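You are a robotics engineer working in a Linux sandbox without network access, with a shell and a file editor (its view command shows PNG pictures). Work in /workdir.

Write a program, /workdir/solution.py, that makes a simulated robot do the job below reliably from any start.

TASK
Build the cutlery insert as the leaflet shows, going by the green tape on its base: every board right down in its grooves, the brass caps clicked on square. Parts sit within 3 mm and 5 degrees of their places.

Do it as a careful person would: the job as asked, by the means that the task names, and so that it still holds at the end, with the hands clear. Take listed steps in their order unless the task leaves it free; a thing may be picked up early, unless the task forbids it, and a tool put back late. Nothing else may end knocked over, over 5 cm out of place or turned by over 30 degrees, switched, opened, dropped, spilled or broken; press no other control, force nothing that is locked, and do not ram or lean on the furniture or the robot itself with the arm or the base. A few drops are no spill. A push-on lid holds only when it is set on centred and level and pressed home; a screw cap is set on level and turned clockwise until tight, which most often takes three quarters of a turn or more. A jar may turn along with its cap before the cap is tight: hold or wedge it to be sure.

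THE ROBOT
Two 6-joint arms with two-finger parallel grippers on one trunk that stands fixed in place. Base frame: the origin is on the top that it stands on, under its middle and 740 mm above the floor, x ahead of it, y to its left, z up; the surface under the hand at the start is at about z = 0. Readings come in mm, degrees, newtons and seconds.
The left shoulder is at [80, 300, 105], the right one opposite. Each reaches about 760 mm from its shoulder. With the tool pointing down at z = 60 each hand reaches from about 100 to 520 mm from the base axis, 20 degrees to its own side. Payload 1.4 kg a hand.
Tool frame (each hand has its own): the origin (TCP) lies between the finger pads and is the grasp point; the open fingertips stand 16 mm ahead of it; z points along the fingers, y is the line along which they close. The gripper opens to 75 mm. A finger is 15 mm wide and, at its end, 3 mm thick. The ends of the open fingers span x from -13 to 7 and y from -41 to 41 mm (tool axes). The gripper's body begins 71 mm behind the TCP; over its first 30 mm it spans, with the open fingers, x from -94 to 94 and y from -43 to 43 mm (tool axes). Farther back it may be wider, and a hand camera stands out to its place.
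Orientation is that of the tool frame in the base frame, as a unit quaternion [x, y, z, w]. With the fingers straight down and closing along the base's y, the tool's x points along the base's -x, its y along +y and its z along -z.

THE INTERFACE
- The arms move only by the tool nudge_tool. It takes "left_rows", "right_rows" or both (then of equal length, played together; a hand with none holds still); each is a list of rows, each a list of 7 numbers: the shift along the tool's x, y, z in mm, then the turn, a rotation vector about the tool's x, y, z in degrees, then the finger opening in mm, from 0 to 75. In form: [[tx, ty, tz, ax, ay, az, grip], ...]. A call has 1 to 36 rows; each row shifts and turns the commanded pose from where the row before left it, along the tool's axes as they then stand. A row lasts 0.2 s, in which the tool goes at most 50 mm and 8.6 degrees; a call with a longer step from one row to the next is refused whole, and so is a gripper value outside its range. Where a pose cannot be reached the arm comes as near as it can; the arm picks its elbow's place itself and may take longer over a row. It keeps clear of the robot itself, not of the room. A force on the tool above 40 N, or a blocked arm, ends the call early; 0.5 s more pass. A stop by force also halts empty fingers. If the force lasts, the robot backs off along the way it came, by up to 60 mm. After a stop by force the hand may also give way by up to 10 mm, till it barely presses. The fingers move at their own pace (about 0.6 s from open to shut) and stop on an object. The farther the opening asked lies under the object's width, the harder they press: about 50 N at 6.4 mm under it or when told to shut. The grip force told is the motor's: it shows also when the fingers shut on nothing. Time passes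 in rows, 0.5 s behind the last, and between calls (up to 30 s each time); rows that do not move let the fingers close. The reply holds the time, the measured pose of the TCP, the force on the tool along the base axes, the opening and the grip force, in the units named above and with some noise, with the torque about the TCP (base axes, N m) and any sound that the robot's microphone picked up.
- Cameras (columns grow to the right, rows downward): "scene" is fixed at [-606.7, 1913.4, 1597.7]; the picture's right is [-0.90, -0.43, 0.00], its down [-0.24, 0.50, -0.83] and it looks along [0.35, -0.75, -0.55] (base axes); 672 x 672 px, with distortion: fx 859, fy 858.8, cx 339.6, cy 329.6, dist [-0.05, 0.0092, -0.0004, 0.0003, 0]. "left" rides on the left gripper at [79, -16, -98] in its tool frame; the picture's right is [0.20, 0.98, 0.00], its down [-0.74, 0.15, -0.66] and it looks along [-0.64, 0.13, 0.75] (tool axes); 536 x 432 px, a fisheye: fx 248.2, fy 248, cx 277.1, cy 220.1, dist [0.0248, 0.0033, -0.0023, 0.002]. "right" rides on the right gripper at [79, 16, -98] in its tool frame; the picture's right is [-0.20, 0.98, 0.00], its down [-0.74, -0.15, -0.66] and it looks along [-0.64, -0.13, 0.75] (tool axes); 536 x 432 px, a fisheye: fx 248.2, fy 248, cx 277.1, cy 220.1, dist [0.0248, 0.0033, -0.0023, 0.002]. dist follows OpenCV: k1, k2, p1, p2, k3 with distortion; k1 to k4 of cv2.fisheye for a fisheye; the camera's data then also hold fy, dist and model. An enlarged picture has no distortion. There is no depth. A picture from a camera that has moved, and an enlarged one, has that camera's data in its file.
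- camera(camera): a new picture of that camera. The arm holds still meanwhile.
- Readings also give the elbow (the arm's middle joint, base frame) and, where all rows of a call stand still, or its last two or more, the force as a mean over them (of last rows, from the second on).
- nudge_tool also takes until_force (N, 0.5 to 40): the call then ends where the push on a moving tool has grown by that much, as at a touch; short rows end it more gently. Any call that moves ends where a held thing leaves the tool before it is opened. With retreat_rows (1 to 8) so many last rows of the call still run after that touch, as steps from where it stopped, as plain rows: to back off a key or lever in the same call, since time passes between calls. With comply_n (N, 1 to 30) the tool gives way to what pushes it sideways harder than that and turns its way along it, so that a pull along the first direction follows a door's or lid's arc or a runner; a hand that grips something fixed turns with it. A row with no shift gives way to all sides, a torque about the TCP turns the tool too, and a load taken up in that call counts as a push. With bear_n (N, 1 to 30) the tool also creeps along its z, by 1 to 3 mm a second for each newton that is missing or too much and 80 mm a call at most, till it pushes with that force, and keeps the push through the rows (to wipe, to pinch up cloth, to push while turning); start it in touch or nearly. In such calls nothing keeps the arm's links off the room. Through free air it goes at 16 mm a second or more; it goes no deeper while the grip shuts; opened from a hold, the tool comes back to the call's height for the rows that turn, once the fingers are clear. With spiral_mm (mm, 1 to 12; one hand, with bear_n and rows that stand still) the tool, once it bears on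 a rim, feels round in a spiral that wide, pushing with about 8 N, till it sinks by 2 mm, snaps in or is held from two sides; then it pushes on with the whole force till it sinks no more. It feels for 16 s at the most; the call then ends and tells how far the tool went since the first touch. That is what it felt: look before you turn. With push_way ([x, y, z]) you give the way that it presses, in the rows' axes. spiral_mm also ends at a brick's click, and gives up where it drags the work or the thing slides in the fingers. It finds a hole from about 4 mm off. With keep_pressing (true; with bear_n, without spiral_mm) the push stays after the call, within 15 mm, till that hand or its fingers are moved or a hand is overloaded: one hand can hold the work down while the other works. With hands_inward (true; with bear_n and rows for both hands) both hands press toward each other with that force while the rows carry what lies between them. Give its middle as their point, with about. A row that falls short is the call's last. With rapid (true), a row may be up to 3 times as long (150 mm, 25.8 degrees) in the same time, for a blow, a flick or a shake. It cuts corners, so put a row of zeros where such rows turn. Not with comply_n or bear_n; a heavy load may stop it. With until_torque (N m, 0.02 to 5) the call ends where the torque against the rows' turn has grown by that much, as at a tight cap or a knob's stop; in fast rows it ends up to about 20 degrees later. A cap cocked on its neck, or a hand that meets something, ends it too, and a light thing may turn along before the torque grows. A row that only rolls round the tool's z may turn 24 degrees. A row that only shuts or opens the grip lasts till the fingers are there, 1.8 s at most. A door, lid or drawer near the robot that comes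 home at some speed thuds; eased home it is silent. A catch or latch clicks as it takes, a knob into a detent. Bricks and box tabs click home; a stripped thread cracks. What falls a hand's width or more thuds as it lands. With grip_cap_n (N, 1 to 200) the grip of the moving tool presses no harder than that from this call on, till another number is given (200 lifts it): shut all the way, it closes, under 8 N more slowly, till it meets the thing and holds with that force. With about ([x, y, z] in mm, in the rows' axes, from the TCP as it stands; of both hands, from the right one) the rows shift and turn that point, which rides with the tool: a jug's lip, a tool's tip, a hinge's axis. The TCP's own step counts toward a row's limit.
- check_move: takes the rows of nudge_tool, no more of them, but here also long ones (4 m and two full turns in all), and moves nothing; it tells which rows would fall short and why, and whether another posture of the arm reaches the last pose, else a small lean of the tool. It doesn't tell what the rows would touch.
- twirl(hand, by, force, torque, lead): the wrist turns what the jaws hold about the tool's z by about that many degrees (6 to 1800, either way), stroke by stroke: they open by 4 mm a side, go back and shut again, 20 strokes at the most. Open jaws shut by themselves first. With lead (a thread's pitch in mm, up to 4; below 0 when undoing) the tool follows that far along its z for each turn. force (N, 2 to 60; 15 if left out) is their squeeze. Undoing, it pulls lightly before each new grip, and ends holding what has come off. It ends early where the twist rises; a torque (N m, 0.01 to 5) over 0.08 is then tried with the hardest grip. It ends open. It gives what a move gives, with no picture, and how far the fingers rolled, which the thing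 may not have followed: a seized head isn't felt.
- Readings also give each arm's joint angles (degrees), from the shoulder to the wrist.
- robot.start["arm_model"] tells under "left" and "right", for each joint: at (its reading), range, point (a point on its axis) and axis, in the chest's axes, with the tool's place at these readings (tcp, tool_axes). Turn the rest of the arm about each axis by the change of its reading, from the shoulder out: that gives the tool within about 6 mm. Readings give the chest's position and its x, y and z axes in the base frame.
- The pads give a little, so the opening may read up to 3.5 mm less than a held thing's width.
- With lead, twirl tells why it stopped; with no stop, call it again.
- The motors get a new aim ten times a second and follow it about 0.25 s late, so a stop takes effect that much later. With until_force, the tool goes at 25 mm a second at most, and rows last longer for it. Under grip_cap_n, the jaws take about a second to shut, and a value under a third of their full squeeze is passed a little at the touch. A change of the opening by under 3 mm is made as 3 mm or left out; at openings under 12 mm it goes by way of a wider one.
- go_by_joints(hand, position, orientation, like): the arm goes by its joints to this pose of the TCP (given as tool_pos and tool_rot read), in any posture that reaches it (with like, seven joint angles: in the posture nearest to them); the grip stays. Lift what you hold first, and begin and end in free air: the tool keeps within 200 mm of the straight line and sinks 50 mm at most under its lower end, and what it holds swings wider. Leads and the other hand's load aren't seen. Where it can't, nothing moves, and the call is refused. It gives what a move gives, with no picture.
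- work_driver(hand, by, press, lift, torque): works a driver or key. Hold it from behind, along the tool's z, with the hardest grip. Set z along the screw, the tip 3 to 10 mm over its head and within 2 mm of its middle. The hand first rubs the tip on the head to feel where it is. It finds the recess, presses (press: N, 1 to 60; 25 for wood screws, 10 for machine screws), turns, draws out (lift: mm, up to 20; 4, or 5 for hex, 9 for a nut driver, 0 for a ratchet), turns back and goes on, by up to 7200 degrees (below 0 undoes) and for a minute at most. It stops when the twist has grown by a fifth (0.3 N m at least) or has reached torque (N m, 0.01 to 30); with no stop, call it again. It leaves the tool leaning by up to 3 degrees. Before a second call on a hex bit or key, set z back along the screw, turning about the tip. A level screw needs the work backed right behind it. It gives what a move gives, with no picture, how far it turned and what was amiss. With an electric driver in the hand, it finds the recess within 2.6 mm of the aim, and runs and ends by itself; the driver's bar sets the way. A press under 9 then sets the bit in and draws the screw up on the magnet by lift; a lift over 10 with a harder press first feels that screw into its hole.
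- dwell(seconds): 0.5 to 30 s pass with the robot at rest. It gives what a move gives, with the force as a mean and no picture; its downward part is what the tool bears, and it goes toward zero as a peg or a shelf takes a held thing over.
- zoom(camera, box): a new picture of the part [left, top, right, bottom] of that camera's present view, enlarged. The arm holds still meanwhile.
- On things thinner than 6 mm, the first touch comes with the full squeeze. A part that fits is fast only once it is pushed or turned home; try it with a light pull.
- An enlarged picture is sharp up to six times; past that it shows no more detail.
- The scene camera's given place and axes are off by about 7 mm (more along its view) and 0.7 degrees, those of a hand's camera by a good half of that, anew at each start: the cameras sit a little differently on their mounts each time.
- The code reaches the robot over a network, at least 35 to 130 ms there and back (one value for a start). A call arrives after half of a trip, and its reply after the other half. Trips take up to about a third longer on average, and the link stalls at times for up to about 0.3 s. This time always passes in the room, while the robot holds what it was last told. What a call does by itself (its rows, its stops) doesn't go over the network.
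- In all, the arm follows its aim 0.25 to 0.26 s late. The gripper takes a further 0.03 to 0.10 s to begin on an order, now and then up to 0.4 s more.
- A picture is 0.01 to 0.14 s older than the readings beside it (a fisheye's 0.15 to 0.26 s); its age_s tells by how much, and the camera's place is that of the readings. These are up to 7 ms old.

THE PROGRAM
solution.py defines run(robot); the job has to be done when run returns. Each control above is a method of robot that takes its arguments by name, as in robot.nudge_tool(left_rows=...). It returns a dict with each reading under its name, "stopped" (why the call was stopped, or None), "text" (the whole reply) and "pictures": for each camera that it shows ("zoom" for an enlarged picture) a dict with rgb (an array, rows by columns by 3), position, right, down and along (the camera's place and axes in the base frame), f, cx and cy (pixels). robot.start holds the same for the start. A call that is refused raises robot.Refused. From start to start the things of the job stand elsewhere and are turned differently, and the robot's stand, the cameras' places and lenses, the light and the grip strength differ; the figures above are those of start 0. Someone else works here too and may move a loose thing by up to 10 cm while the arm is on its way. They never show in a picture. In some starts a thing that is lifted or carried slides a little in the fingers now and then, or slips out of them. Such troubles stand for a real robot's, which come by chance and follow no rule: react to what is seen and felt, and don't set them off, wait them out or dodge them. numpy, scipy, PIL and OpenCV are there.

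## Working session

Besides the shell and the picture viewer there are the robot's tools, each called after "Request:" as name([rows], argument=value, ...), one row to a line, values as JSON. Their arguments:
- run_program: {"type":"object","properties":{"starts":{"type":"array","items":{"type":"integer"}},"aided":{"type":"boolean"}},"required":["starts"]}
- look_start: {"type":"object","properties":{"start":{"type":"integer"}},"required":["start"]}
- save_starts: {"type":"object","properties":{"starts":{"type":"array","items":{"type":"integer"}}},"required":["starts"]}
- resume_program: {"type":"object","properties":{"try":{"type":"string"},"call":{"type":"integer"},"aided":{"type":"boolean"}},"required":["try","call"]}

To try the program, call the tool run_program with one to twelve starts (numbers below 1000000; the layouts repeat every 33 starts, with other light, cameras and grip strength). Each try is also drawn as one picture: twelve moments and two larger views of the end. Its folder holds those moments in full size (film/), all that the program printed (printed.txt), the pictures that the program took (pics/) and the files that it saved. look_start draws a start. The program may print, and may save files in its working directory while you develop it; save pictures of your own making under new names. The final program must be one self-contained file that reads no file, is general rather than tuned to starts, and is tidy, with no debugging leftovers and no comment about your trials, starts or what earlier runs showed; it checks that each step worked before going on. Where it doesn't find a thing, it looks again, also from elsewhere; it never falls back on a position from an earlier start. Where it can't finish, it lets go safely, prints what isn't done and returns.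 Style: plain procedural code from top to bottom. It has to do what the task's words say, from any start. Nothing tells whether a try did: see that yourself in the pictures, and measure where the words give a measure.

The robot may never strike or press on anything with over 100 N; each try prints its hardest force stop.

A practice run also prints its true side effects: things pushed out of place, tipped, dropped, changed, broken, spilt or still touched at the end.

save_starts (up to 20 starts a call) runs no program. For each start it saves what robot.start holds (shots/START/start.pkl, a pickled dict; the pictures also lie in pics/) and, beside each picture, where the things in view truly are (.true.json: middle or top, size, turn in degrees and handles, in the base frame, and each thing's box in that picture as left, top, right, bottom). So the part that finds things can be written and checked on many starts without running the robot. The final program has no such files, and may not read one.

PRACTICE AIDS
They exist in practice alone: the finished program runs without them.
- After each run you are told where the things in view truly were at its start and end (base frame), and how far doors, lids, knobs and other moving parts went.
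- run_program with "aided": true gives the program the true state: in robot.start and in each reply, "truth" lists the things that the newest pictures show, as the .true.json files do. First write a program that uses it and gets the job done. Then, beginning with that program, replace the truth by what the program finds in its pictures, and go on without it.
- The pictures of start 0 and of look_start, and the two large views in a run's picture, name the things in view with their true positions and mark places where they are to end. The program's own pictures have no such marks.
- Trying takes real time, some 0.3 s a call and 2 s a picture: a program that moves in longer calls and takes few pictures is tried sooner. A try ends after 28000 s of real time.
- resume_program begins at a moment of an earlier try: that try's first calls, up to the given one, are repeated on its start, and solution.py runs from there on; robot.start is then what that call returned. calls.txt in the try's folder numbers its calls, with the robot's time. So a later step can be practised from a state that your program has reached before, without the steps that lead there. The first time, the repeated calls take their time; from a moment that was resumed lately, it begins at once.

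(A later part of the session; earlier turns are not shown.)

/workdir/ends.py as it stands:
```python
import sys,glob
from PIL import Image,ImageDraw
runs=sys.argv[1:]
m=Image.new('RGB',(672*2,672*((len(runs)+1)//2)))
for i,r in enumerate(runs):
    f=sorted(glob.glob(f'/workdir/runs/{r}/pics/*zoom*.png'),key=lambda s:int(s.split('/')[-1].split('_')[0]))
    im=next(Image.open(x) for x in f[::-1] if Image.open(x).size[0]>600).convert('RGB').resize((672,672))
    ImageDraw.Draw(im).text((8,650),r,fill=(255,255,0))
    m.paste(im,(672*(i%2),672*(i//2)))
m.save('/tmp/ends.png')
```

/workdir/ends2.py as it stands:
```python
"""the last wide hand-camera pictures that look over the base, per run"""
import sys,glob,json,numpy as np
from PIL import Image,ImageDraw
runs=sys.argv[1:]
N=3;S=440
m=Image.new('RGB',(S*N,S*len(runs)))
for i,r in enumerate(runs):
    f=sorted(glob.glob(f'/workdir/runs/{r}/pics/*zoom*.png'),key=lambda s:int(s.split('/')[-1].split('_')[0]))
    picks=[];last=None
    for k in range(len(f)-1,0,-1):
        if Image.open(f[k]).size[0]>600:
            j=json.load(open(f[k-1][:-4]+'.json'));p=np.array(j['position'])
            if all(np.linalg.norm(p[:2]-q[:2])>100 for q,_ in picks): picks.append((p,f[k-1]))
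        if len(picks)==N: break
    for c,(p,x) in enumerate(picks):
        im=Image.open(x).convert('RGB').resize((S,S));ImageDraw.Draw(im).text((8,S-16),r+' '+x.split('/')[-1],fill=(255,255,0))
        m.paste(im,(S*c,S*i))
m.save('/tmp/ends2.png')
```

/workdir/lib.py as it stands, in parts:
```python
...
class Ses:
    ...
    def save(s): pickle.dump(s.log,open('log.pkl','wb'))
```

View /tmp/ends2.png

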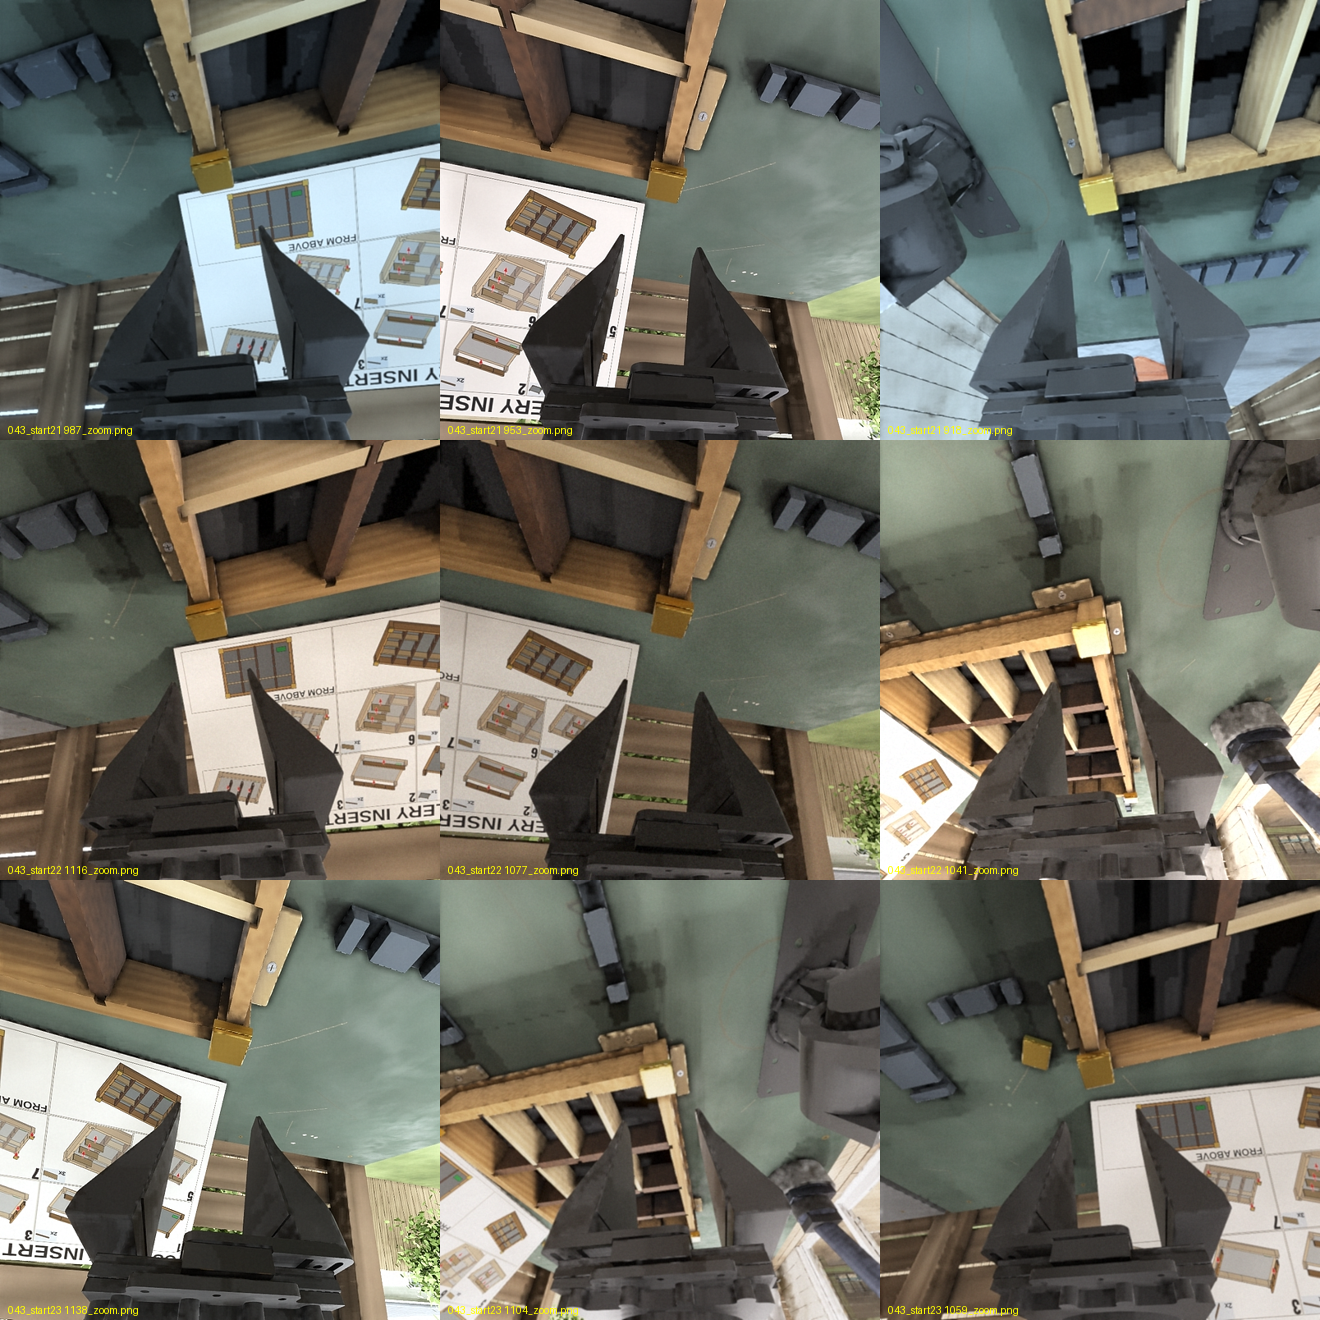

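View /workdir/runs/043_start22/film.png

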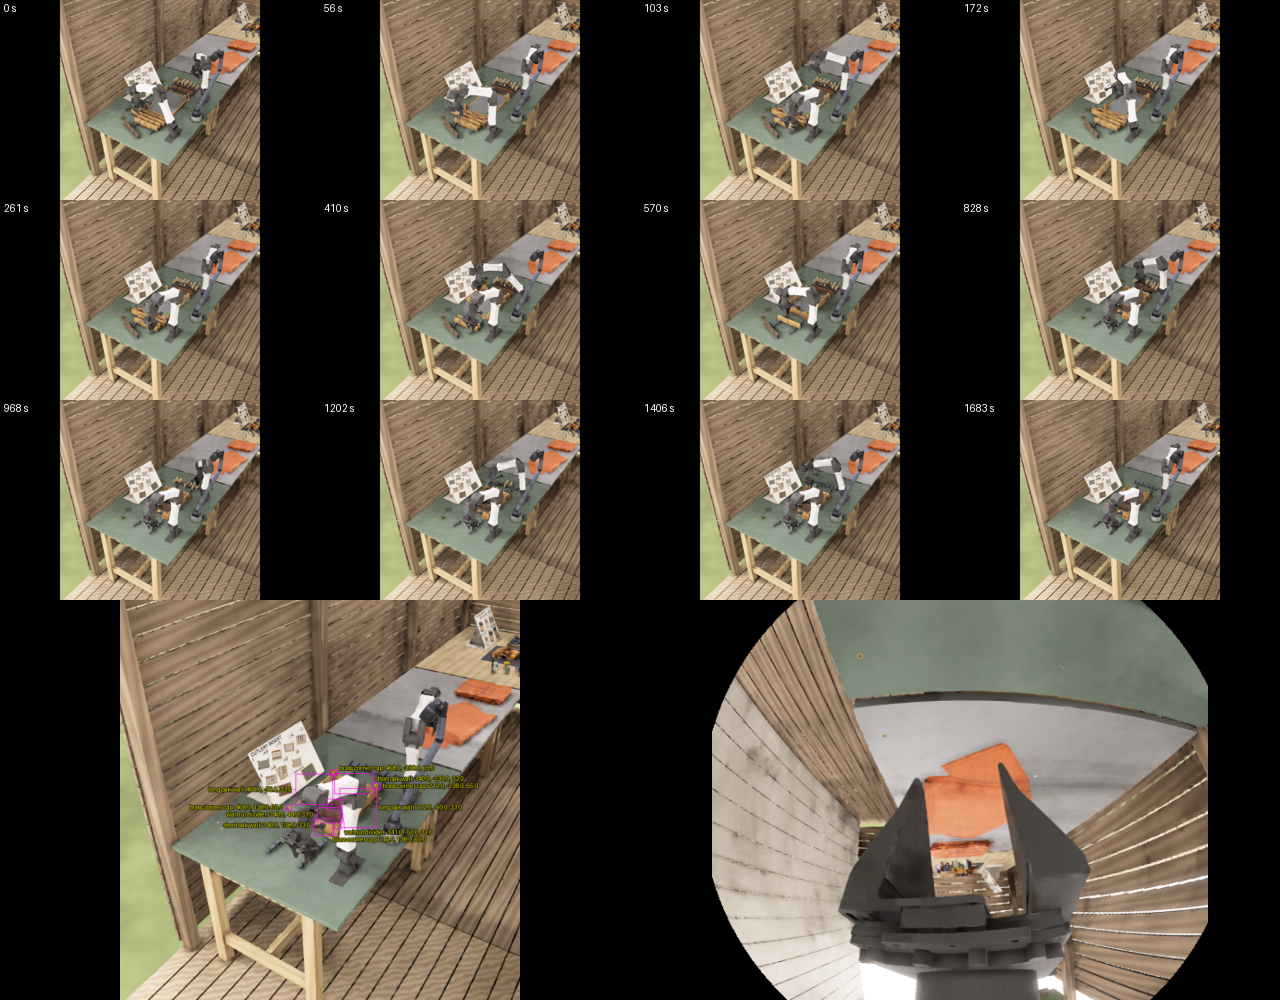

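```bash
cd /workdir; cmp solution.py final_043.py
```

```text
(no output)
```

Request:
run_program(starts=[24,25,26,27,28,29], aided=false)

```text
start 24: the program ran to its end; ended at 1705 s after 999 calls; force stops 0; side effects: none; picture: runs/044_start24/film.png
truly, at the start (base frame, mm): long oak wall middle [365.0, 12.0, 29.0], turned 0.0 degrees; short oak wall middle [320.0, 98.0, 29.0], turned 0.0 degrees; long oak wall middle [365.0, 55.0, 29.0], turned 0.0 degrees; short oak wall middle [320.0, 141.0, 29.0], turned 0.0 degrees; walnut divider middle [394.0, 250.0, 23.0], turned 152.0 degrees; walnut divider middle [116.0, -534.0, 23.0], turned -68.0 degrees; walnut divider middle [320.0, -555.0, 27.0], turned 0.0 degrees; beech slat middle [210.0, -645.0, 27.0], turned -90.0 degrees; beech slat middle [254.0, -645.0, 27.0], turned -90.0 degrees; beech slat middle [298.0, -645.0, 27.0], turned -90.0 degrees; beech slat middle [342.0, -645.0, 27.0], turned -90.0 degrees; beech slat middle [386.0, -645.0, 27.0], turned -90.0 degrees; beech slat middle [430.0, -645.0, 27.0], turned -90.0 degrees; beech slat middle [474.0, -645.0, 27.0], turned -90.0 degrees; brass corner cap middle [655.0, 2.0, 6.0], turned -93.0 degrees; brass corner cap middle [555.0, 166.0, 6.0], turned -43.0 degrees
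truly, at the end (base frame, mm): long oak wall middle [212.0, -250.0, 33.0], turned -90.0 degrees; short oak wall middle [340.0, -62.0, 33.0], turned -180.0 degrees; long oak wall middle [469.0, -250.0, 33.0], turned 90.0 degrees; short oak wall middle [341.0, -439.0, 33.0], turned 0.0 degrees; walnut divider middle [340.0, -156.0, 31.0], turned 180.0 degrees; walnut divider middle [340.0, -344.0, 31.0], turned 0.0 degrees; walnut divider middle [341.0, -250.0, 31.0], turned 0.0 degrees; beech slat middle [281.0, -392.0, 31.0], turned -90.0 degrees; beech slat middle [281.0, -297.0, 31.0], turned 90.0 degrees; beech slat middle [401.0, -297.0, 31.0], turned 90.0 degrees; beech slat middle [401.0, -203.0, 31.0], turned 90.0 degrees; beech slat middle [400.0, -392.0, 31.0], turned -90.0 degrees; beech slat middle [400.0, -109.0, 31.0], turned 90.0 degrees; beech slat middle [340.0, -392.0, 31.0], turned -90.0 degrees; brass corner cap middle [468.0, -438.0, 65.0], turned -90.0 degrees; brass corner cap middle [212.0, -62.0, 65.0], turned -89.0 degrees
stopped in row 10 (right hand): the held thing left the tool; the commanded pose is now the measured one
a cap has turned too far in the fingers
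the insert is built

start 25: the program ran to its end; ended at 7534 s after 2969 calls; force stops 0; side effects: none; picture: runs/044_start25/film.png
truly, at the start (base frame, mm): long oak wall middle [365.0, 312.0, 29.0], turned 0.0 degrees; short oak wall middle [320.0, 398.0, 29.0], turned 0.0 degrees; long oak wall middle [365.0, 355.0, 29.0], turned 0.0 degrees; short oak wall middle [320.0, 441.0, 29.0], turned 0.0 degrees; walnut divider middle [320.0, 484.0, 27.0], turned 0.0 degrees; walnut divider middle [320.0, -212.0, 27.0], turned 0.0 degrees; walnut divider middle [320.0, -255.0, 27.0], turned 0.0 degrees; beech slat middle [210.0, -345.0, 27.0], turned -90.0 degrees; beech slat middle [254.0, -345.0, 27.0], turned -90.0 degrees; beech slat middle [298.0, -345.0, 27.0], turned -90.0 degrees; beech slat middle [342.0, -345.0, 27.0], turned -90.0 degrees; beech slat middle [386.0, -345.0, 27.0], turned -90.0 degrees; beech slat middle [430.0, -345.0, 27.0], turned -90.0 degrees; beech slat middle [474.0, -345.0, 27.0], turned -90.0 degrees; brass corner cap middle [469.0, 559.0, 6.0], turned -92.0 degrees; brass corner cap middle [593.0, -236.0, 6.0], turned 3.0 degrees
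truly, at the end (base frame, mm): long oak wall middle [213.0, 51.0, 33.0], turned -90.0 degrees; short oak wall middle [341.0, -138.0, 33.0], turned 0.0 degrees; long oak wall middle [470.0, 50.0, 33.0], turned 90.0 degrees; short oak wall middle [341.0, 239.0, 33.0], turned 180.0 degrees; walnut divider middle [348.0, 181.0, 39.0], turned 0.0 degrees; walnut divider middle [341.0, -44.0, 31.0], turned 0.0 degrees; walnut divider middle [359.0, 50.0, 64.0], turned -9.0 degrees; beech slat middle [295.0, 7.0, 31.0], turned 76.0 degrees; beech slat middle [254.0, -345.0, 27.0], turned -90.0 degrees; beech slat middle [298.0, -345.0, 27.0], turned -90.0 degrees; beech slat middle [408.0, 3.0, 31.0], turned 81.0 degrees; beech slat middle [386.0, -345.0, 27.0], turned -90.0 degrees; beech slat middle [440.0, 101.0, 11.0], turned 90.0 degrees; beech slat middle [242.0, 159.0, 26.0], turned 90.0 degrees; brass corner cap middle [558.0, 474.0, 6.0], turned 136.0 degrees; brass corner cap middle [469.0, 559.0, 6.0], turned -92.0 degrees
a long wall stands otherwise than was planned for
a long wall stands otherwise than was planned for
a long wall stands otherwise than was planned for
a long wall stands otherwise than was planned for
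stopped in row 27 (left hand): the held thing left the tool; the commanded pose is now the measured one
the hands cannot pass a short wall between them
the hands cannot pass a short wall between them
a slat does not go into its place
a slat does not go into its place
a slat does not go into its place
a slat does not go into its place
a slat had to be drawn aside
a slat had to be drawn aside
a slat had to be drawn aside
a slat is missing
a slat is missing
a slat is missing
a slat is missing
a slat is missing
a slat is missing
a slat is missing
a slat is missing
a slat is missing
a slat is out of reach
a slat is missing
a slat is out of reach
a slat is missing
a slat had to be drawn aside
a slat is missing
a slat is missing
a slat is missing
giving up
not fitted: 4 x slat, 4 x cap

start 26: the program ran to its end; ended at 1437 s after 944 calls; force stops 0; side effects: none; picture: runs/044_start26/film.png
truly, at the start (base frame, mm): long oak wall middle [365.0, 212.0, 29.0], turned 0.0 degrees; short oak wall middle [320.0, 298.0, 29.0], turned 0.0 degrees; long oak wall middle [365.0, 255.0, 29.0], turned 0.0 degrees; short oak wall middle [320.0, 341.0, 29.0], turned 0.0 degrees; walnut divider middle [399.0, 472.0, 23.0], turned -175.0 degrees; walnut divider middle [115.0, -46.0, 23.0], turned 74.0 degrees; walnut divider middle [320.0, -355.0, 27.0], turned 0.0 degrees; beech slat middle [210.0, -445.0, 27.0], turned -90.0 degrees; beech slat middle [254.0, -445.0, 27.0], turned -90.0 degrees; beech slat middle [298.0, -445.0, 27.0], turned -90.0 degrees; beech slat middle [342.0, -445.0, 27.0], turned -90.0 degrees; beech slat middle [386.0, -445.0, 27.0], turned -90.0 degrees; beech slat middle [430.0, -445.0, 27.0], turned -90.0 degrees; beech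 slat middle [474.0, -445.0, 27.0], turned -90.0 degrees; brass corner cap middle [634.0, 253.0, 6.0], turned 49.0 degrees; brass corner cap middle [478.0, 390.0, 6.0], turned -169.0 degrees
truly, at the end (base frame, mm): long oak wall middle [468.0, -50.0, 33.0], turned 90.0 degrees; short oak wall middle [340.0, 138.0, 33.0], turned 180.0 degrees; long oak wall middle [212.0, -50.0, 33.0], turned -90.0 degrees; short oak wall middle [340.0, -239.0, 33.0], turned 0.0 degrees; walnut divider middle [339.0, 43.0, 31.0], turned 180.0 degrees; walnut divider middle [340.0, -144.0, 31.0], turned 0.0 degrees; walnut divider middle [339.0, -50.0, 31.0], turned 0.0 degrees; beech slat middle [280.0, -191.0, 31.0], turned 90.0 degrees; beech slat middle [279.0, -97.0, 31.0], turned 90.0 degrees; beech slat middle [400.0, -192.0, 31.0], turned 90.0 degrees; beech slat middle [340.0, -191.0, 31.0], turned 90.0 degrees; beech slat middle [399.0, -97.0, 31.0], turned 90.0 degrees; beech slat middle [400.0, -4.0, 31.0], turned 90.0 degrees; beech slat middle [399.0, 90.0, 31.0], turned 90.0 degrees; brass corner cap middle [468.0, 138.0, 65.0], turned 90.0 degrees; brass corner cap middle [212.0, 138.0, 65.0], turned 90.0 degrees
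a long wall stands otherwise than was planned for
a long wall stands otherwise than was planned for
the insert is built

start 27: the program ran to its end; ended at 2729 s after 1331 calls; force stops 0; side effects: none; picture: runs/044_start27/film.png
truly, at the start (base frame, mm): long oak wall middle [365.0, 412.0, 29.0], turned 0.0 degrees; short oak wall middle [320.0, 498.0, 29.0], turned 0.0 degrees; long oak wall middle [365.0, 455.0, 29.0], turned 0.0 degrees; short oak wall middle [320.0, 541.0, 29.0], turned 0.0 degrees; walnut divider middle [404.0, 610.0, 23.0], turned 5.0 degrees; walnut divider middle [320.0, -112.0, 27.0], turned 0.0 degrees; walnut divider middle [292.0, -154.0, 27.0], turned -180.0 degrees; beech slat middle [210.0, -245.0, 27.0], turned -90.0 degrees; beech slat middle [254.0, -245.0, 27.0], turned -90.0 degrees; beech slat middle [298.0, -245.0, 27.0], turned -90.0 degrees; beech slat middle [342.0, -245.0, 27.0], turned -90.0 degrees; beech slat middle [386.0, -245.0, 27.0], turned -90.0 degrees; beech slat middle [430.0, -245.0, 27.0], turned -90.0 degrees; beech slat middle [474.0, -245.0, 27.0], turned -90.0 degrees; brass corner cap middle [601.0, 568.0, 6.0], turned -152.0 degrees; brass corner cap middle [442.0, 663.0, 6.0], turned 171.0 degrees
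truly, at the end (base frame, mm): long oak wall middle [468.0, 151.0, 33.0], turned 90.0 degrees; short oak wall middle [339.0, -37.0, 33.0], turned 0.0 degrees; long oak wall middle [211.0, 152.0, 33.0], turned -90.0 degrees; short oak wall middle [340.0, 339.0, 33.0], turned 180.0 degrees; walnut divider middle [340.0, 245.0, 31.0], turned 0.0 degrees; walnut divider middle [340.0, 152.0, 31.0], turned 0.0 degrees; walnut divider middle [340.0, 57.0, 31.0], turned 180.0 degrees; beech slat middle [400.0, 198.0, 31.0], turned -90.0 degrees; beech slat middle [253.0, 123.0, 38.0], turned 0.0 degrees; beech slat middle [400.0, 103.0, 31.0], turned -90.0 degrees; beech slat middle [342.0, -245.0, 27.0], turned -90.0 degrees; beech slat middle [280.0, 105.0, 31.0], turned -90.0 degrees; beech slat middle [474.0, -245.0, 27.0], turned -90.0 degrees; brass corner cap middle [601.0, 568.0, 6.0], turned -152.0 degrees; brass corner cap middle [442.0, 663.0, 6.0], turned 171.0 degrees; brass corner cap middle [566.0, -140.0, 6.0], turned -138.0 degrees
a slat does not go into its place
there is nowhere to put a slat
there is nowhere to put a slat
there is nowhere to put a slat
there is nowhere to put a slat
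there is nowhere to put a slat
there is nowhere to put a slat
there is nowhere to put a slat
a slat had to be drawn aside
a slat is out of reach
a slat had to be drawn aside
a slat had to be drawn aside
a slat is out of reach
a slat had to be drawn aside
the hands cannot pass a slat between them
the hands cannot pass a slat between them
the hands cannot pass a slat between them
the hands cannot pass a slat between them
the fingers did not shut on a slat
a slat had to be drawn aside
the left hand's aim is out of reach
the left hand's aim is out of reach
the left hand's aim is out of reach
the left hand's aim is out of reach
the left hand's aim is out of reach
the left hand's aim is out of reach
the left hand's aim is out of reach
the left hand's aim is out of reach
the left hand's aim is out of reach
the left hand's aim is out of reach
the left hand's aim is out of reach
giving up
not fitted: 4 x slat, 4 x cap

start 28: the program ran to its end; ended at 1516 s after 997 calls; force stops 0; side effects: none; picture: runs/044_start28/film.png
truly, at the start (base frame, mm): long oak wall middle [365.0, 312.0, 29.0], turned 0.0 degrees; short oak wall middle [320.0, 398.0, 29.0], turned 0.0 degrees; long oak wall middle [365.0, 355.0, 29.0], turned 0.0 degrees; short oak wall middle [320.0, 441.0, 29.0], turned 0.0 degrees; walnut divider middle [729.0, 417.0, 23.0], turned 92.0 degrees; walnut divider middle [320.0, -212.0, 27.0], turned 0.0 degrees; walnut divider middle [674.0, -340.0, 23.0], turned -73.0 degrees; beech slat middle [210.0, -345.0, 27.0], turned -90.0 degrees; beech slat middle [254.0, -345.0, 27.0], turned -90.0 degrees; beech slat middle [298.0, -345.0, 27.0], turned -90.0 degrees; beech slat middle [342.0, -345.0, 27.0], turned -90.0 degrees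; beech slat middle [386.0, -345.0, 27.0], turned -90.0 degrees; beech slat middle [430.0, -345.0, 27.0], turned -90.0 degrees; beech slat middle [474.0, -345.0, 27.0], turned -90.0 degrees; brass corner cap middle [565.0, 398.0, 6.0], turned 150.0 degrees; brass corner cap middle [400.0, 527.0, 6.0], turned -125.0 degrees
truly, at the end (base frame, mm): long oak wall middle [212.0, 50.0, 33.0], turned -90.0 degrees; short oak wall middle [340.0, 238.0, 33.0], turned -180.0 degrees; long oak wall middle [468.0, 50.0, 33.0], turned 90.0 degrees; short oak wall middle [340.0, -138.0, 33.0], turned 0.0 degrees; walnut divider middle [339.0, 144.0, 31.0], turned 180.0 degrees; walnut divider middle [341.0, -44.0, 31.0], turned 0.0 degrees; walnut divider middle [339.0, 50.0, 31.0], turned 0.0 degrees; beech slat middle [400.0, 3.0, 31.0], turned 91.0 degrees; beech slat middle [280.0, 3.0, 31.0], turned 91.0 degrees; beech slat middle [400.0, -92.0, 31.0], turned 90.0 degrees; beech slat middle [340.0, -91.0, 31.0], turned 90.0 degrees; beech slat middle [280.0, -91.0, 31.0], turned 90.0 degrees; beech slat middle [399.0, 191.0, 31.0], turned 90.0 degrees; beech slat middle [400.0, 96.0, 31.0], turned 90.0 degrees; brass corner cap middle [468.0, 238.0, 65.0], turned 180.0 degrees; brass corner cap middle [212.0, 238.0, 65.0], turned 90.0 degrees
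the insert is built

start 29: the program ran to its end; ended at 2303 s after 1262 calls; force stops 0; side effects: none; picture: runs/044_start29/film.png
truly, at the start (base frame, mm): long oak wall middle [365.0, 112.0, 29.0], turned 0.0 degrees; short oak wall middle [320.0, 198.0, 29.0], turned 0.0 degrees; long oak wall middle [365.0, 155.0, 29.0], turned 0.0 degrees; short oak wall middle [320.0, 241.0, 29.0], turned 0.0 degrees; walnut divider middle [312.0, 346.0, 23.0], turned 3.0 degrees; walnut divider middle [320.0, -412.0, 27.0], turned 0.0 degrees; walnut divider middle [320.0, -455.0, 27.0], turned 0.0 degrees; beech slat middle [210.0, -545.0, 27.0], turned -90.0 degrees; beech slat middle [254.0, -545.0, 27.0], turned -90.0 degrees; beech slat middle [298.0, -545.0, 27.0], turned -90.0 degrees; beech slat middle [342.0, -545.0, 27.0], turned -90.0 degrees; beech slat middle [386.0, -545.0, 27.0], turned -90.0 degrees; beech slat middle [430.0, -545.0, 27.0], turned -90.0 degrees; beech slat middle [474.0, -545.0, 27.0], turned -90.0 degrees; brass corner cap middle [477.0, 277.0, 6.0], turned -101.0 degrees; brass corner cap middle [486.0, -433.0, 6.0], turned -58.0 degrees
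truly, at the end (base frame, mm): long oak wall middle [468.0, -149.0, 33.0], turned 90.0 degrees; short oak wall middle [340.0, -337.0, 33.0], turned 0.0 degrees; long oak wall middle [212.0, -148.0, 33.0], turned -90.0 degrees; short oak wall middle [340.0, 39.0, 33.0], turned 180.0 degrees; walnut divider middle [339.0, -55.0, 31.0], turned 0.0 degrees; walnut divider middle [340.0, -243.0, 31.0], turned 0.0 degrees; walnut divider middle [339.0, -149.0, 31.0], turned 0.0 degrees; beech slat middle [400.0, -196.0, 31.0], turned 90.0 degrees; beech slat middle [280.0, -196.0, 31.0], turned 90.0 degrees; beech slat middle [400.0, -290.0, 31.0], turned 90.0 degrees; beech slat middle [280.0, -289.0, 31.0], turned 90.0 degrees; beech slat middle [340.0, -290.0, 31.0], turned 90.0 degrees; beech slat middle [399.0, -102.0, 31.0], turned 89.0 degrees; beech slat middle [400.0, -8.0, 31.0], turned 90.0 degrees; brass corner cap middle [468.0, 39.0, 65.0], turned 89.0 degrees; brass corner cap middle [212.0, 39.0, 65.0], turned 89.0 degrees
no free way for the left hand
a divider had to be drawn aside
a divider had to be drawn aside
stopped in row 11 (right hand): the held thing left the tool; the commanded pose is now the measured one
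the insert is built
```

```bash
cd /workdir; python ends.py 044_start24 044_start25 044_start26 044_start27 044_start28 044_start29; cat dev.py; ls -la --time-style=full-iso runs/044_start2*/calls.txt
```

```text
"""development helpers: logging and overlays"""
import numpy as np, cv2, pickle, os, time
import main as M
np.set_printoptions(precision=2,suppress=True,linewidth=220)
N=[0];T0=time.time();SAVE=[True]
def overlay(view,scene,others=()):
    im=np.ascontiguousarray(view.rgb[...,::-1]).copy()
    if scene:
        e=M.visible_edges(view,list(scene),list(others))
        for p in e.pixels: cv2.circle(im,(int(p[0]*8),int(p[1]*8)),5,(0,0,255),-1,cv2.LINE_AA,3)
    return im
def fmt(a):
    if isinstance(a,M.SimpleNamespace) and hasattr(a,'share'): return 'share %.2f n %.0f sd %s'%(a.share,a.count,np.sqrt(np.abs(np.diag(a.cov))))
    if isinstance(a,float): return '%.2f'%a
    return str(a).replace('np.float64','').replace('np.float32','')
def LOG(*a,views=None,scene=None,others=(),mark=None):
    tag=''
    if views and SAVE[0]:
        N[0]+=1;os.makedirs('ov',exist_ok=True);tag='[%03d]'%N[0]
        im=np.hstack([cv2.resize(overlay(v,scene,others),(536,536),interpolation=cv2.INTER_AREA) for v in views])
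        if mark is not None: cv2.circle(im,(int(mark[0]),int(mark[1])),5,(0,0,255),-1)
        cv2.imwrite('ov/%03d.jpg'%N[0],im,[cv2.IMWRITE_JPEG_QUALITY,88])
    with open('log.txt','a') as f: print('%.0f'%M.W.reading.get('t',0),tag,*[fmt(x) for x in a],file=f)
M.LOG=LOG
CALLS=[0];LAST=[];TRUTH={}
class Counted:
    def __init__(s,r): s.r=r;s.start=r.start;s.Refused=r.Refused
    def __getattr__(s,n):
        f=getattr(s.r,n)
        def g(**k):
            CALLS[0]+=1;r=f(**k)
            for t in r.get('truth') or []: TRUTH[(t['name'],tuple(t['centre']))]=t
            if r.get('truth') and n=='zoom': LAST[:]=r['truth']
            return r
        return g
def CHECKPOINT():
    os.makedirs('ck',exist_ok=True)
    d={k:v for k,v in vars(M.W).items() if k not in('robot',)}
    d['reading']={k:v for k,v in d['reading'].items() if k not in('pictures',)}
    pickle.dump(d,open('ck/%04d.pkl'%CALLS[0],'wb'));LOG('checkpoint',CALLS[0],'real %.0f'%(time.time()-T0))
def old():
    W=M.W;[vars(p).setdefault('sideways',False) for p in W.parts]
    if W.leaflet and isinstance(W.leaflet[0],tuple):
        B=M.inv(M.base_pose());W.leaflet=[B@W.leaflet[0][1]]
        W.fixtures=[(B@M.inv(way),np.r_[-half,half]) for way,half in W.fixtures]
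def restore(robot,path):
    vars(M.W).update(pickle.load(open(path,'rb')));M.W.body=M.stacked(M.body());vars(M.W).setdefault('jammed',{});[vars(p).setdefault('refusals',0) for p in M.W.parts];old();M.W.robot=Counted(robot);CALLS[0]=int(os.path.basename(path)[:4])
M.CHECKPOINT=CHECKPOINT

def DUMP(views,name='survey.pkl'):
    d={k:v for k,v in vars(M.W).items() if k not in(('robot','lens','bare','bench') if name.startswith('look') else ('robot',))}
    d['reading']={k:v for k,v in d['reading'].items() if k not in('pictures',)}
    os.makedirs('dump',exist_ok=True)
    pickle.dump((views,list(LAST if name.startswith('look') else TRUTH.values()),d),open('dump/'+name,'wb'))
M.DUMP=DUMP

def status(hand, text, T):
    W=M.W
    LOG(text, M.untwist(M.inv(T) @ M.tool(hand)), "F", np.array(W.reading[hand + "_contact_force"]), W.reading[hand + "_opening"], W.reading["text"].partition("heard:")[2])
M.status=status

NAME={'long wall':'long oak wall','short wall':'short oak wall','divider':'walnut divider','slat':'beech slat','cap':'brass corner cap'}
def TRUE(part):
    W=M.W;c=[t for t in LAST if t['name']==NAME[part.kind]]
    if not c: return '-'
    p=M.pose_of(part)[:3,3];t=min(c,key=lambda t:M.norm(p[:2]-t['centre'][:2]))
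    return '%s y%s t%s'%([int(x) for x in t['centre']],t['yaw'],t['tilt']) if M.norm(p[:2]-t['centre'][:2])<30 else '-'
M.TRUE=TRUE

def pointing(x, y, z, yaw, pitch=0.0, roll=0.0):
    return M.upright(x, y, z, yaw) @ M.turn(y=180 - pitch) @ M.turn(x=roll)
-rw-r--r-- 1 agent agent 20130 1970-01-01 00:00:00.000000000 +0000 runs/044_start24/calls.txt
-rw-r--r-- 1 agent agent 64128 1970-01-01 00:00:00.000000000 +0000 runs/044_start25/calls.txt
-rw-r--r-- 1 agent agent 18965 1970-01-01 00:00:00.000000000 +0000 runs/044_start26/calls.txt
-rw-r--r-- 1 agent agent 27672 1970-01-01 00:00:00.000000000 +0000 runs/044_start27/calls.txt
-rw-r--r-- 1 agent agent 19888 1970-01-01 00:00:00.000000000 +0000 runs/044_start28/calls.txt
-rw-r--r-- 1 agent agent 25945 1970-01-01 00:00:00.000000000 +0000 runs/044_start29/calls.txt
```

View /tmp/ends.png

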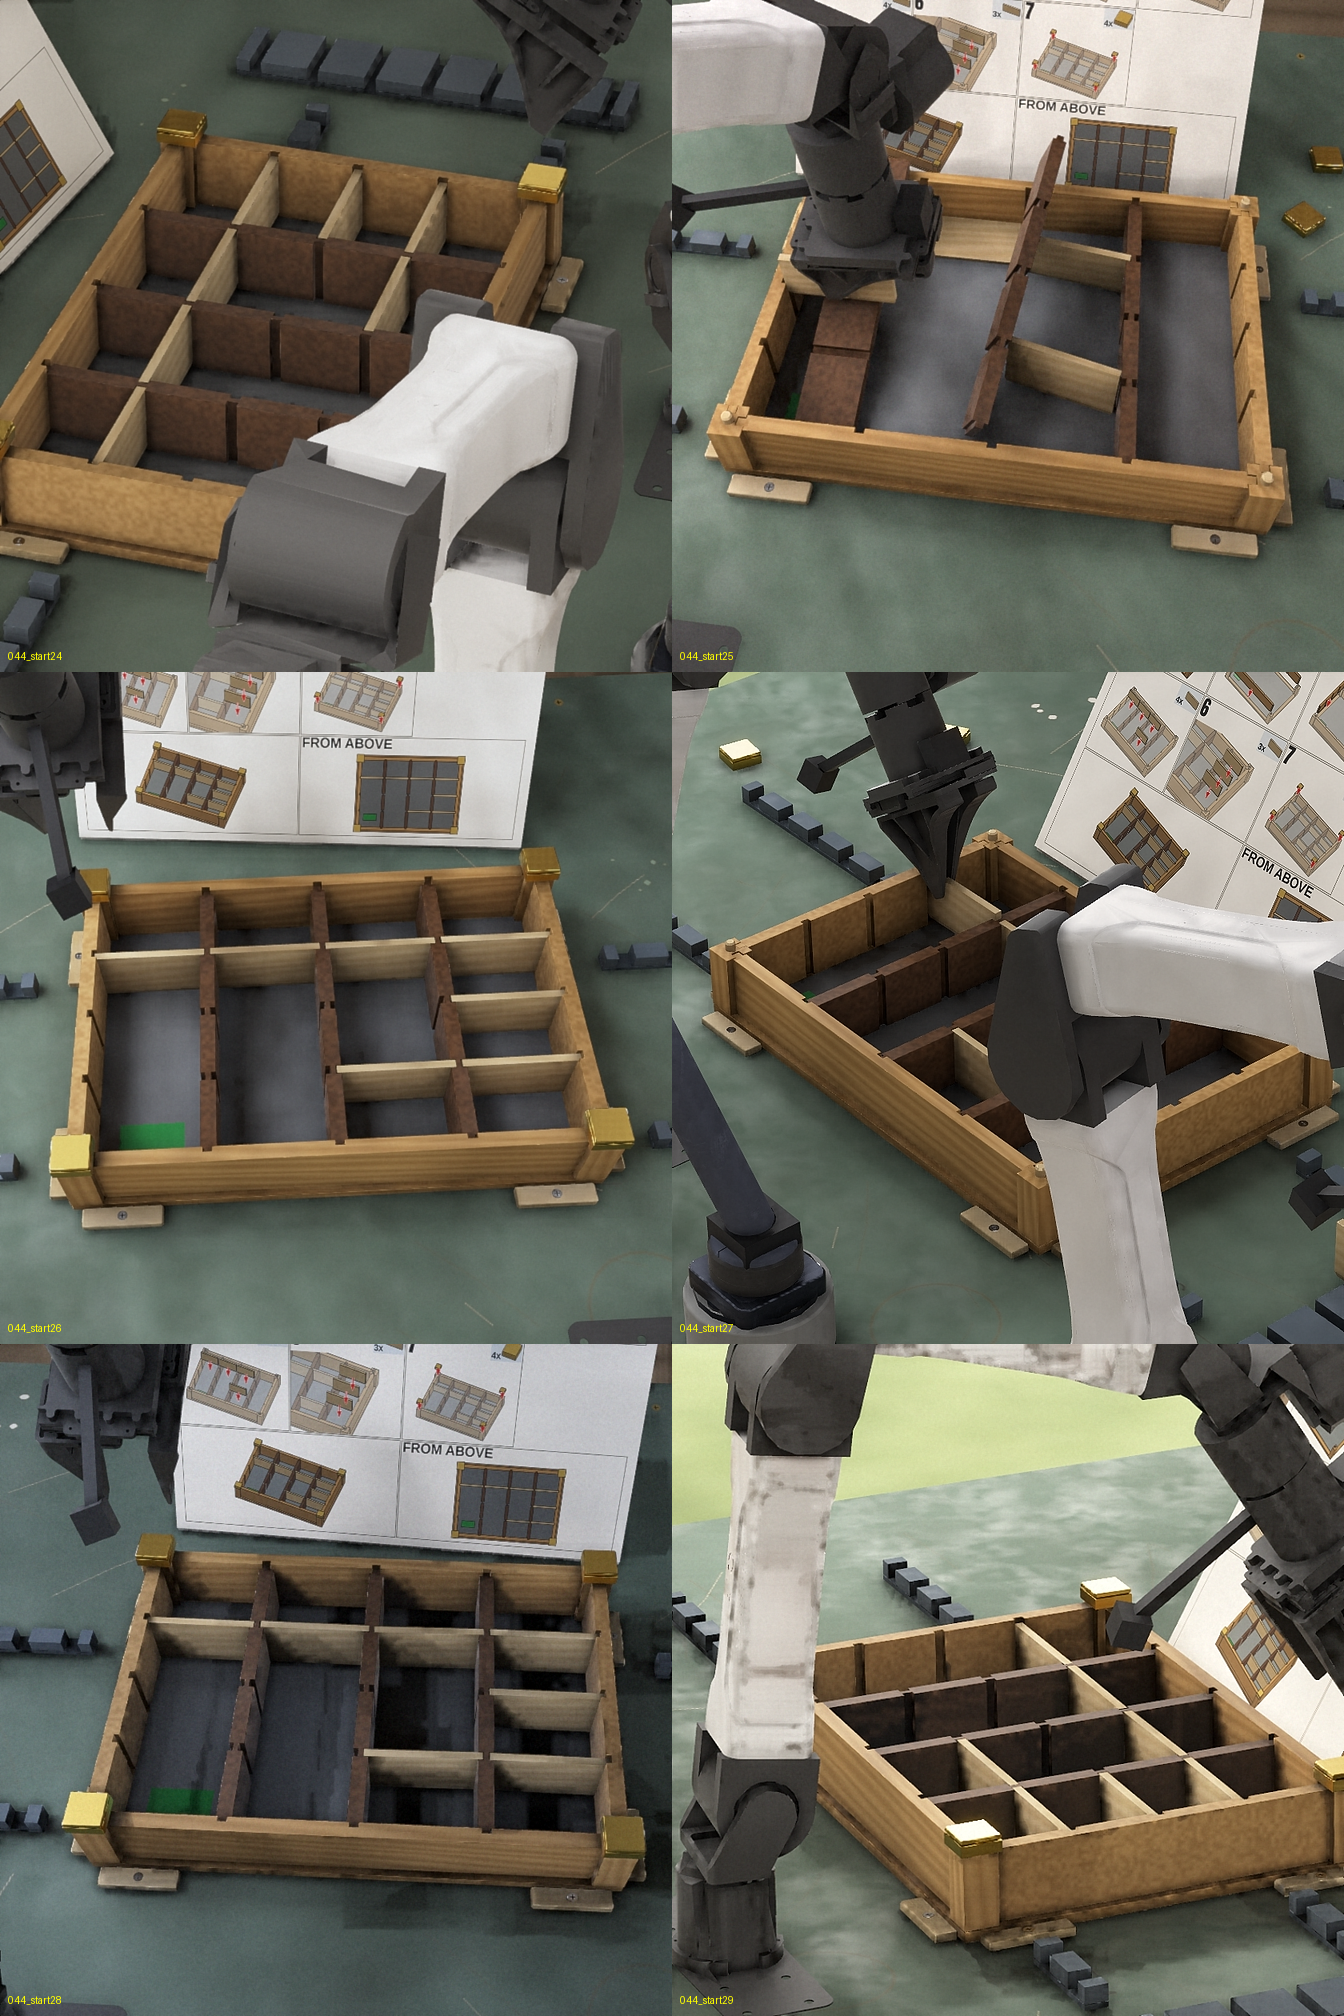

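```bash
cd /workdir; cat > seq.py <<'E'
import sys,glob
from PIL import Image,ImageDraw
r,a,b,out=sys.argv[1],int(sys.argv[2]),int(sys.argv[3]),sys.argv[4]
f=sorted(glob.glob(f'/workdir/runs/{r}/pics/*zoom*.png'),key=lambda s:int(s.split('/')[-1].split('_')[0]))
n=lambda x:int(x.split('/')[-1].split('_')[0])
sc=[x for x in f if Image.open(x).size[0]>600]
print([n(x) for x in sc])
sc=sc[a:b][::int(sys.argv[5]) if len(sys.argv)>5 else 1]
S=300;C=6
m=Image.new('RGB',(S*C,S*((len(sc)+C-1)//C)))
for i,x in enumerate(sc):
    im=Image.open(x).convert('RGB').resize((S,S));ImageDraw.Draw(im).text((4,S-14),str(n(x)),fill=(255,255,0));m.paste(im,(S*(i%C),S*(i//C)))
m.save(out)
E
python seq.py 044_start25 22 94 /tmp/a.png 2 & python seq.py 044_start27 -18 999 /tmp/b.png; wait
```

```text
[145, 162, 166, 170, 174, 178, 183, 189, 205, 210, 214, 218, 222, 226, 232, 252, 256, 260, 264, 269, 273, 277, 283, 299, 304, 326, 330, 334, 338, 343, 349, 375, 379, 383, 387, 391, 395, 399, 403, 407, 412, 418, 436, 440, 444, 448, 452, 456, 461, 467, 486, 490, 494, 498, 502, 509, 527, 531, 535, 539, 545, 561, 565, 569, 573, 577, 581, 585, 589, 593, 597, 601, 605, 610, 616, 634, 638, 642, 646, 650, 656, 672, 676, 680, 684, 688, 692, 697, 701, 705, 710, 714, 718, 723, 727, 731, 735, 739, 743, 748, 752, 756, 760, 765, 769]
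[138, 162, 167, 171, 175, 179, 185, 221, 225, 229, 233, 237, 243, 247, 251, 255, 259, 263, 269, 273, 277, 283, 304, 309, 313, 317, 321, 325, 332, 434, 439, 443, 469, 473, 496, 500, 504, 508, 512, 516, 522, 539, 543, 547, 551, 555, 561, 579, 583, 587, 591, 595, 599, 605, 620, 624, 628, 632, 636, 640, 646, 663, 667, 671, 675, 681, 697, 701, 706, 710, 716, 732, 736, 740, 745, 749, 753, 758, 762, 766, 770, 774, 779, 783, 789, 807, 811, 815, 819, 823, 829, 847, 851, 855, 859, 863, 867, 871, 875, 879, 883, 888, 892, 900, 904, 908, 912, 917, 921, 925, 929, 933, 938, 942, 947, 951, 956, 960, 964, 968, 977, 981, 985, 989, 994, 998, 1002, 1006, 1012, 1016, 1020, 1024, 1029, 1033, 1037, 1041, 1050, 1054, 1058, 1062, 1067, 1071, 1075, 1080, 1085, 1089, 1093, 1097, 1102, 1106, 1110, 1114]
```

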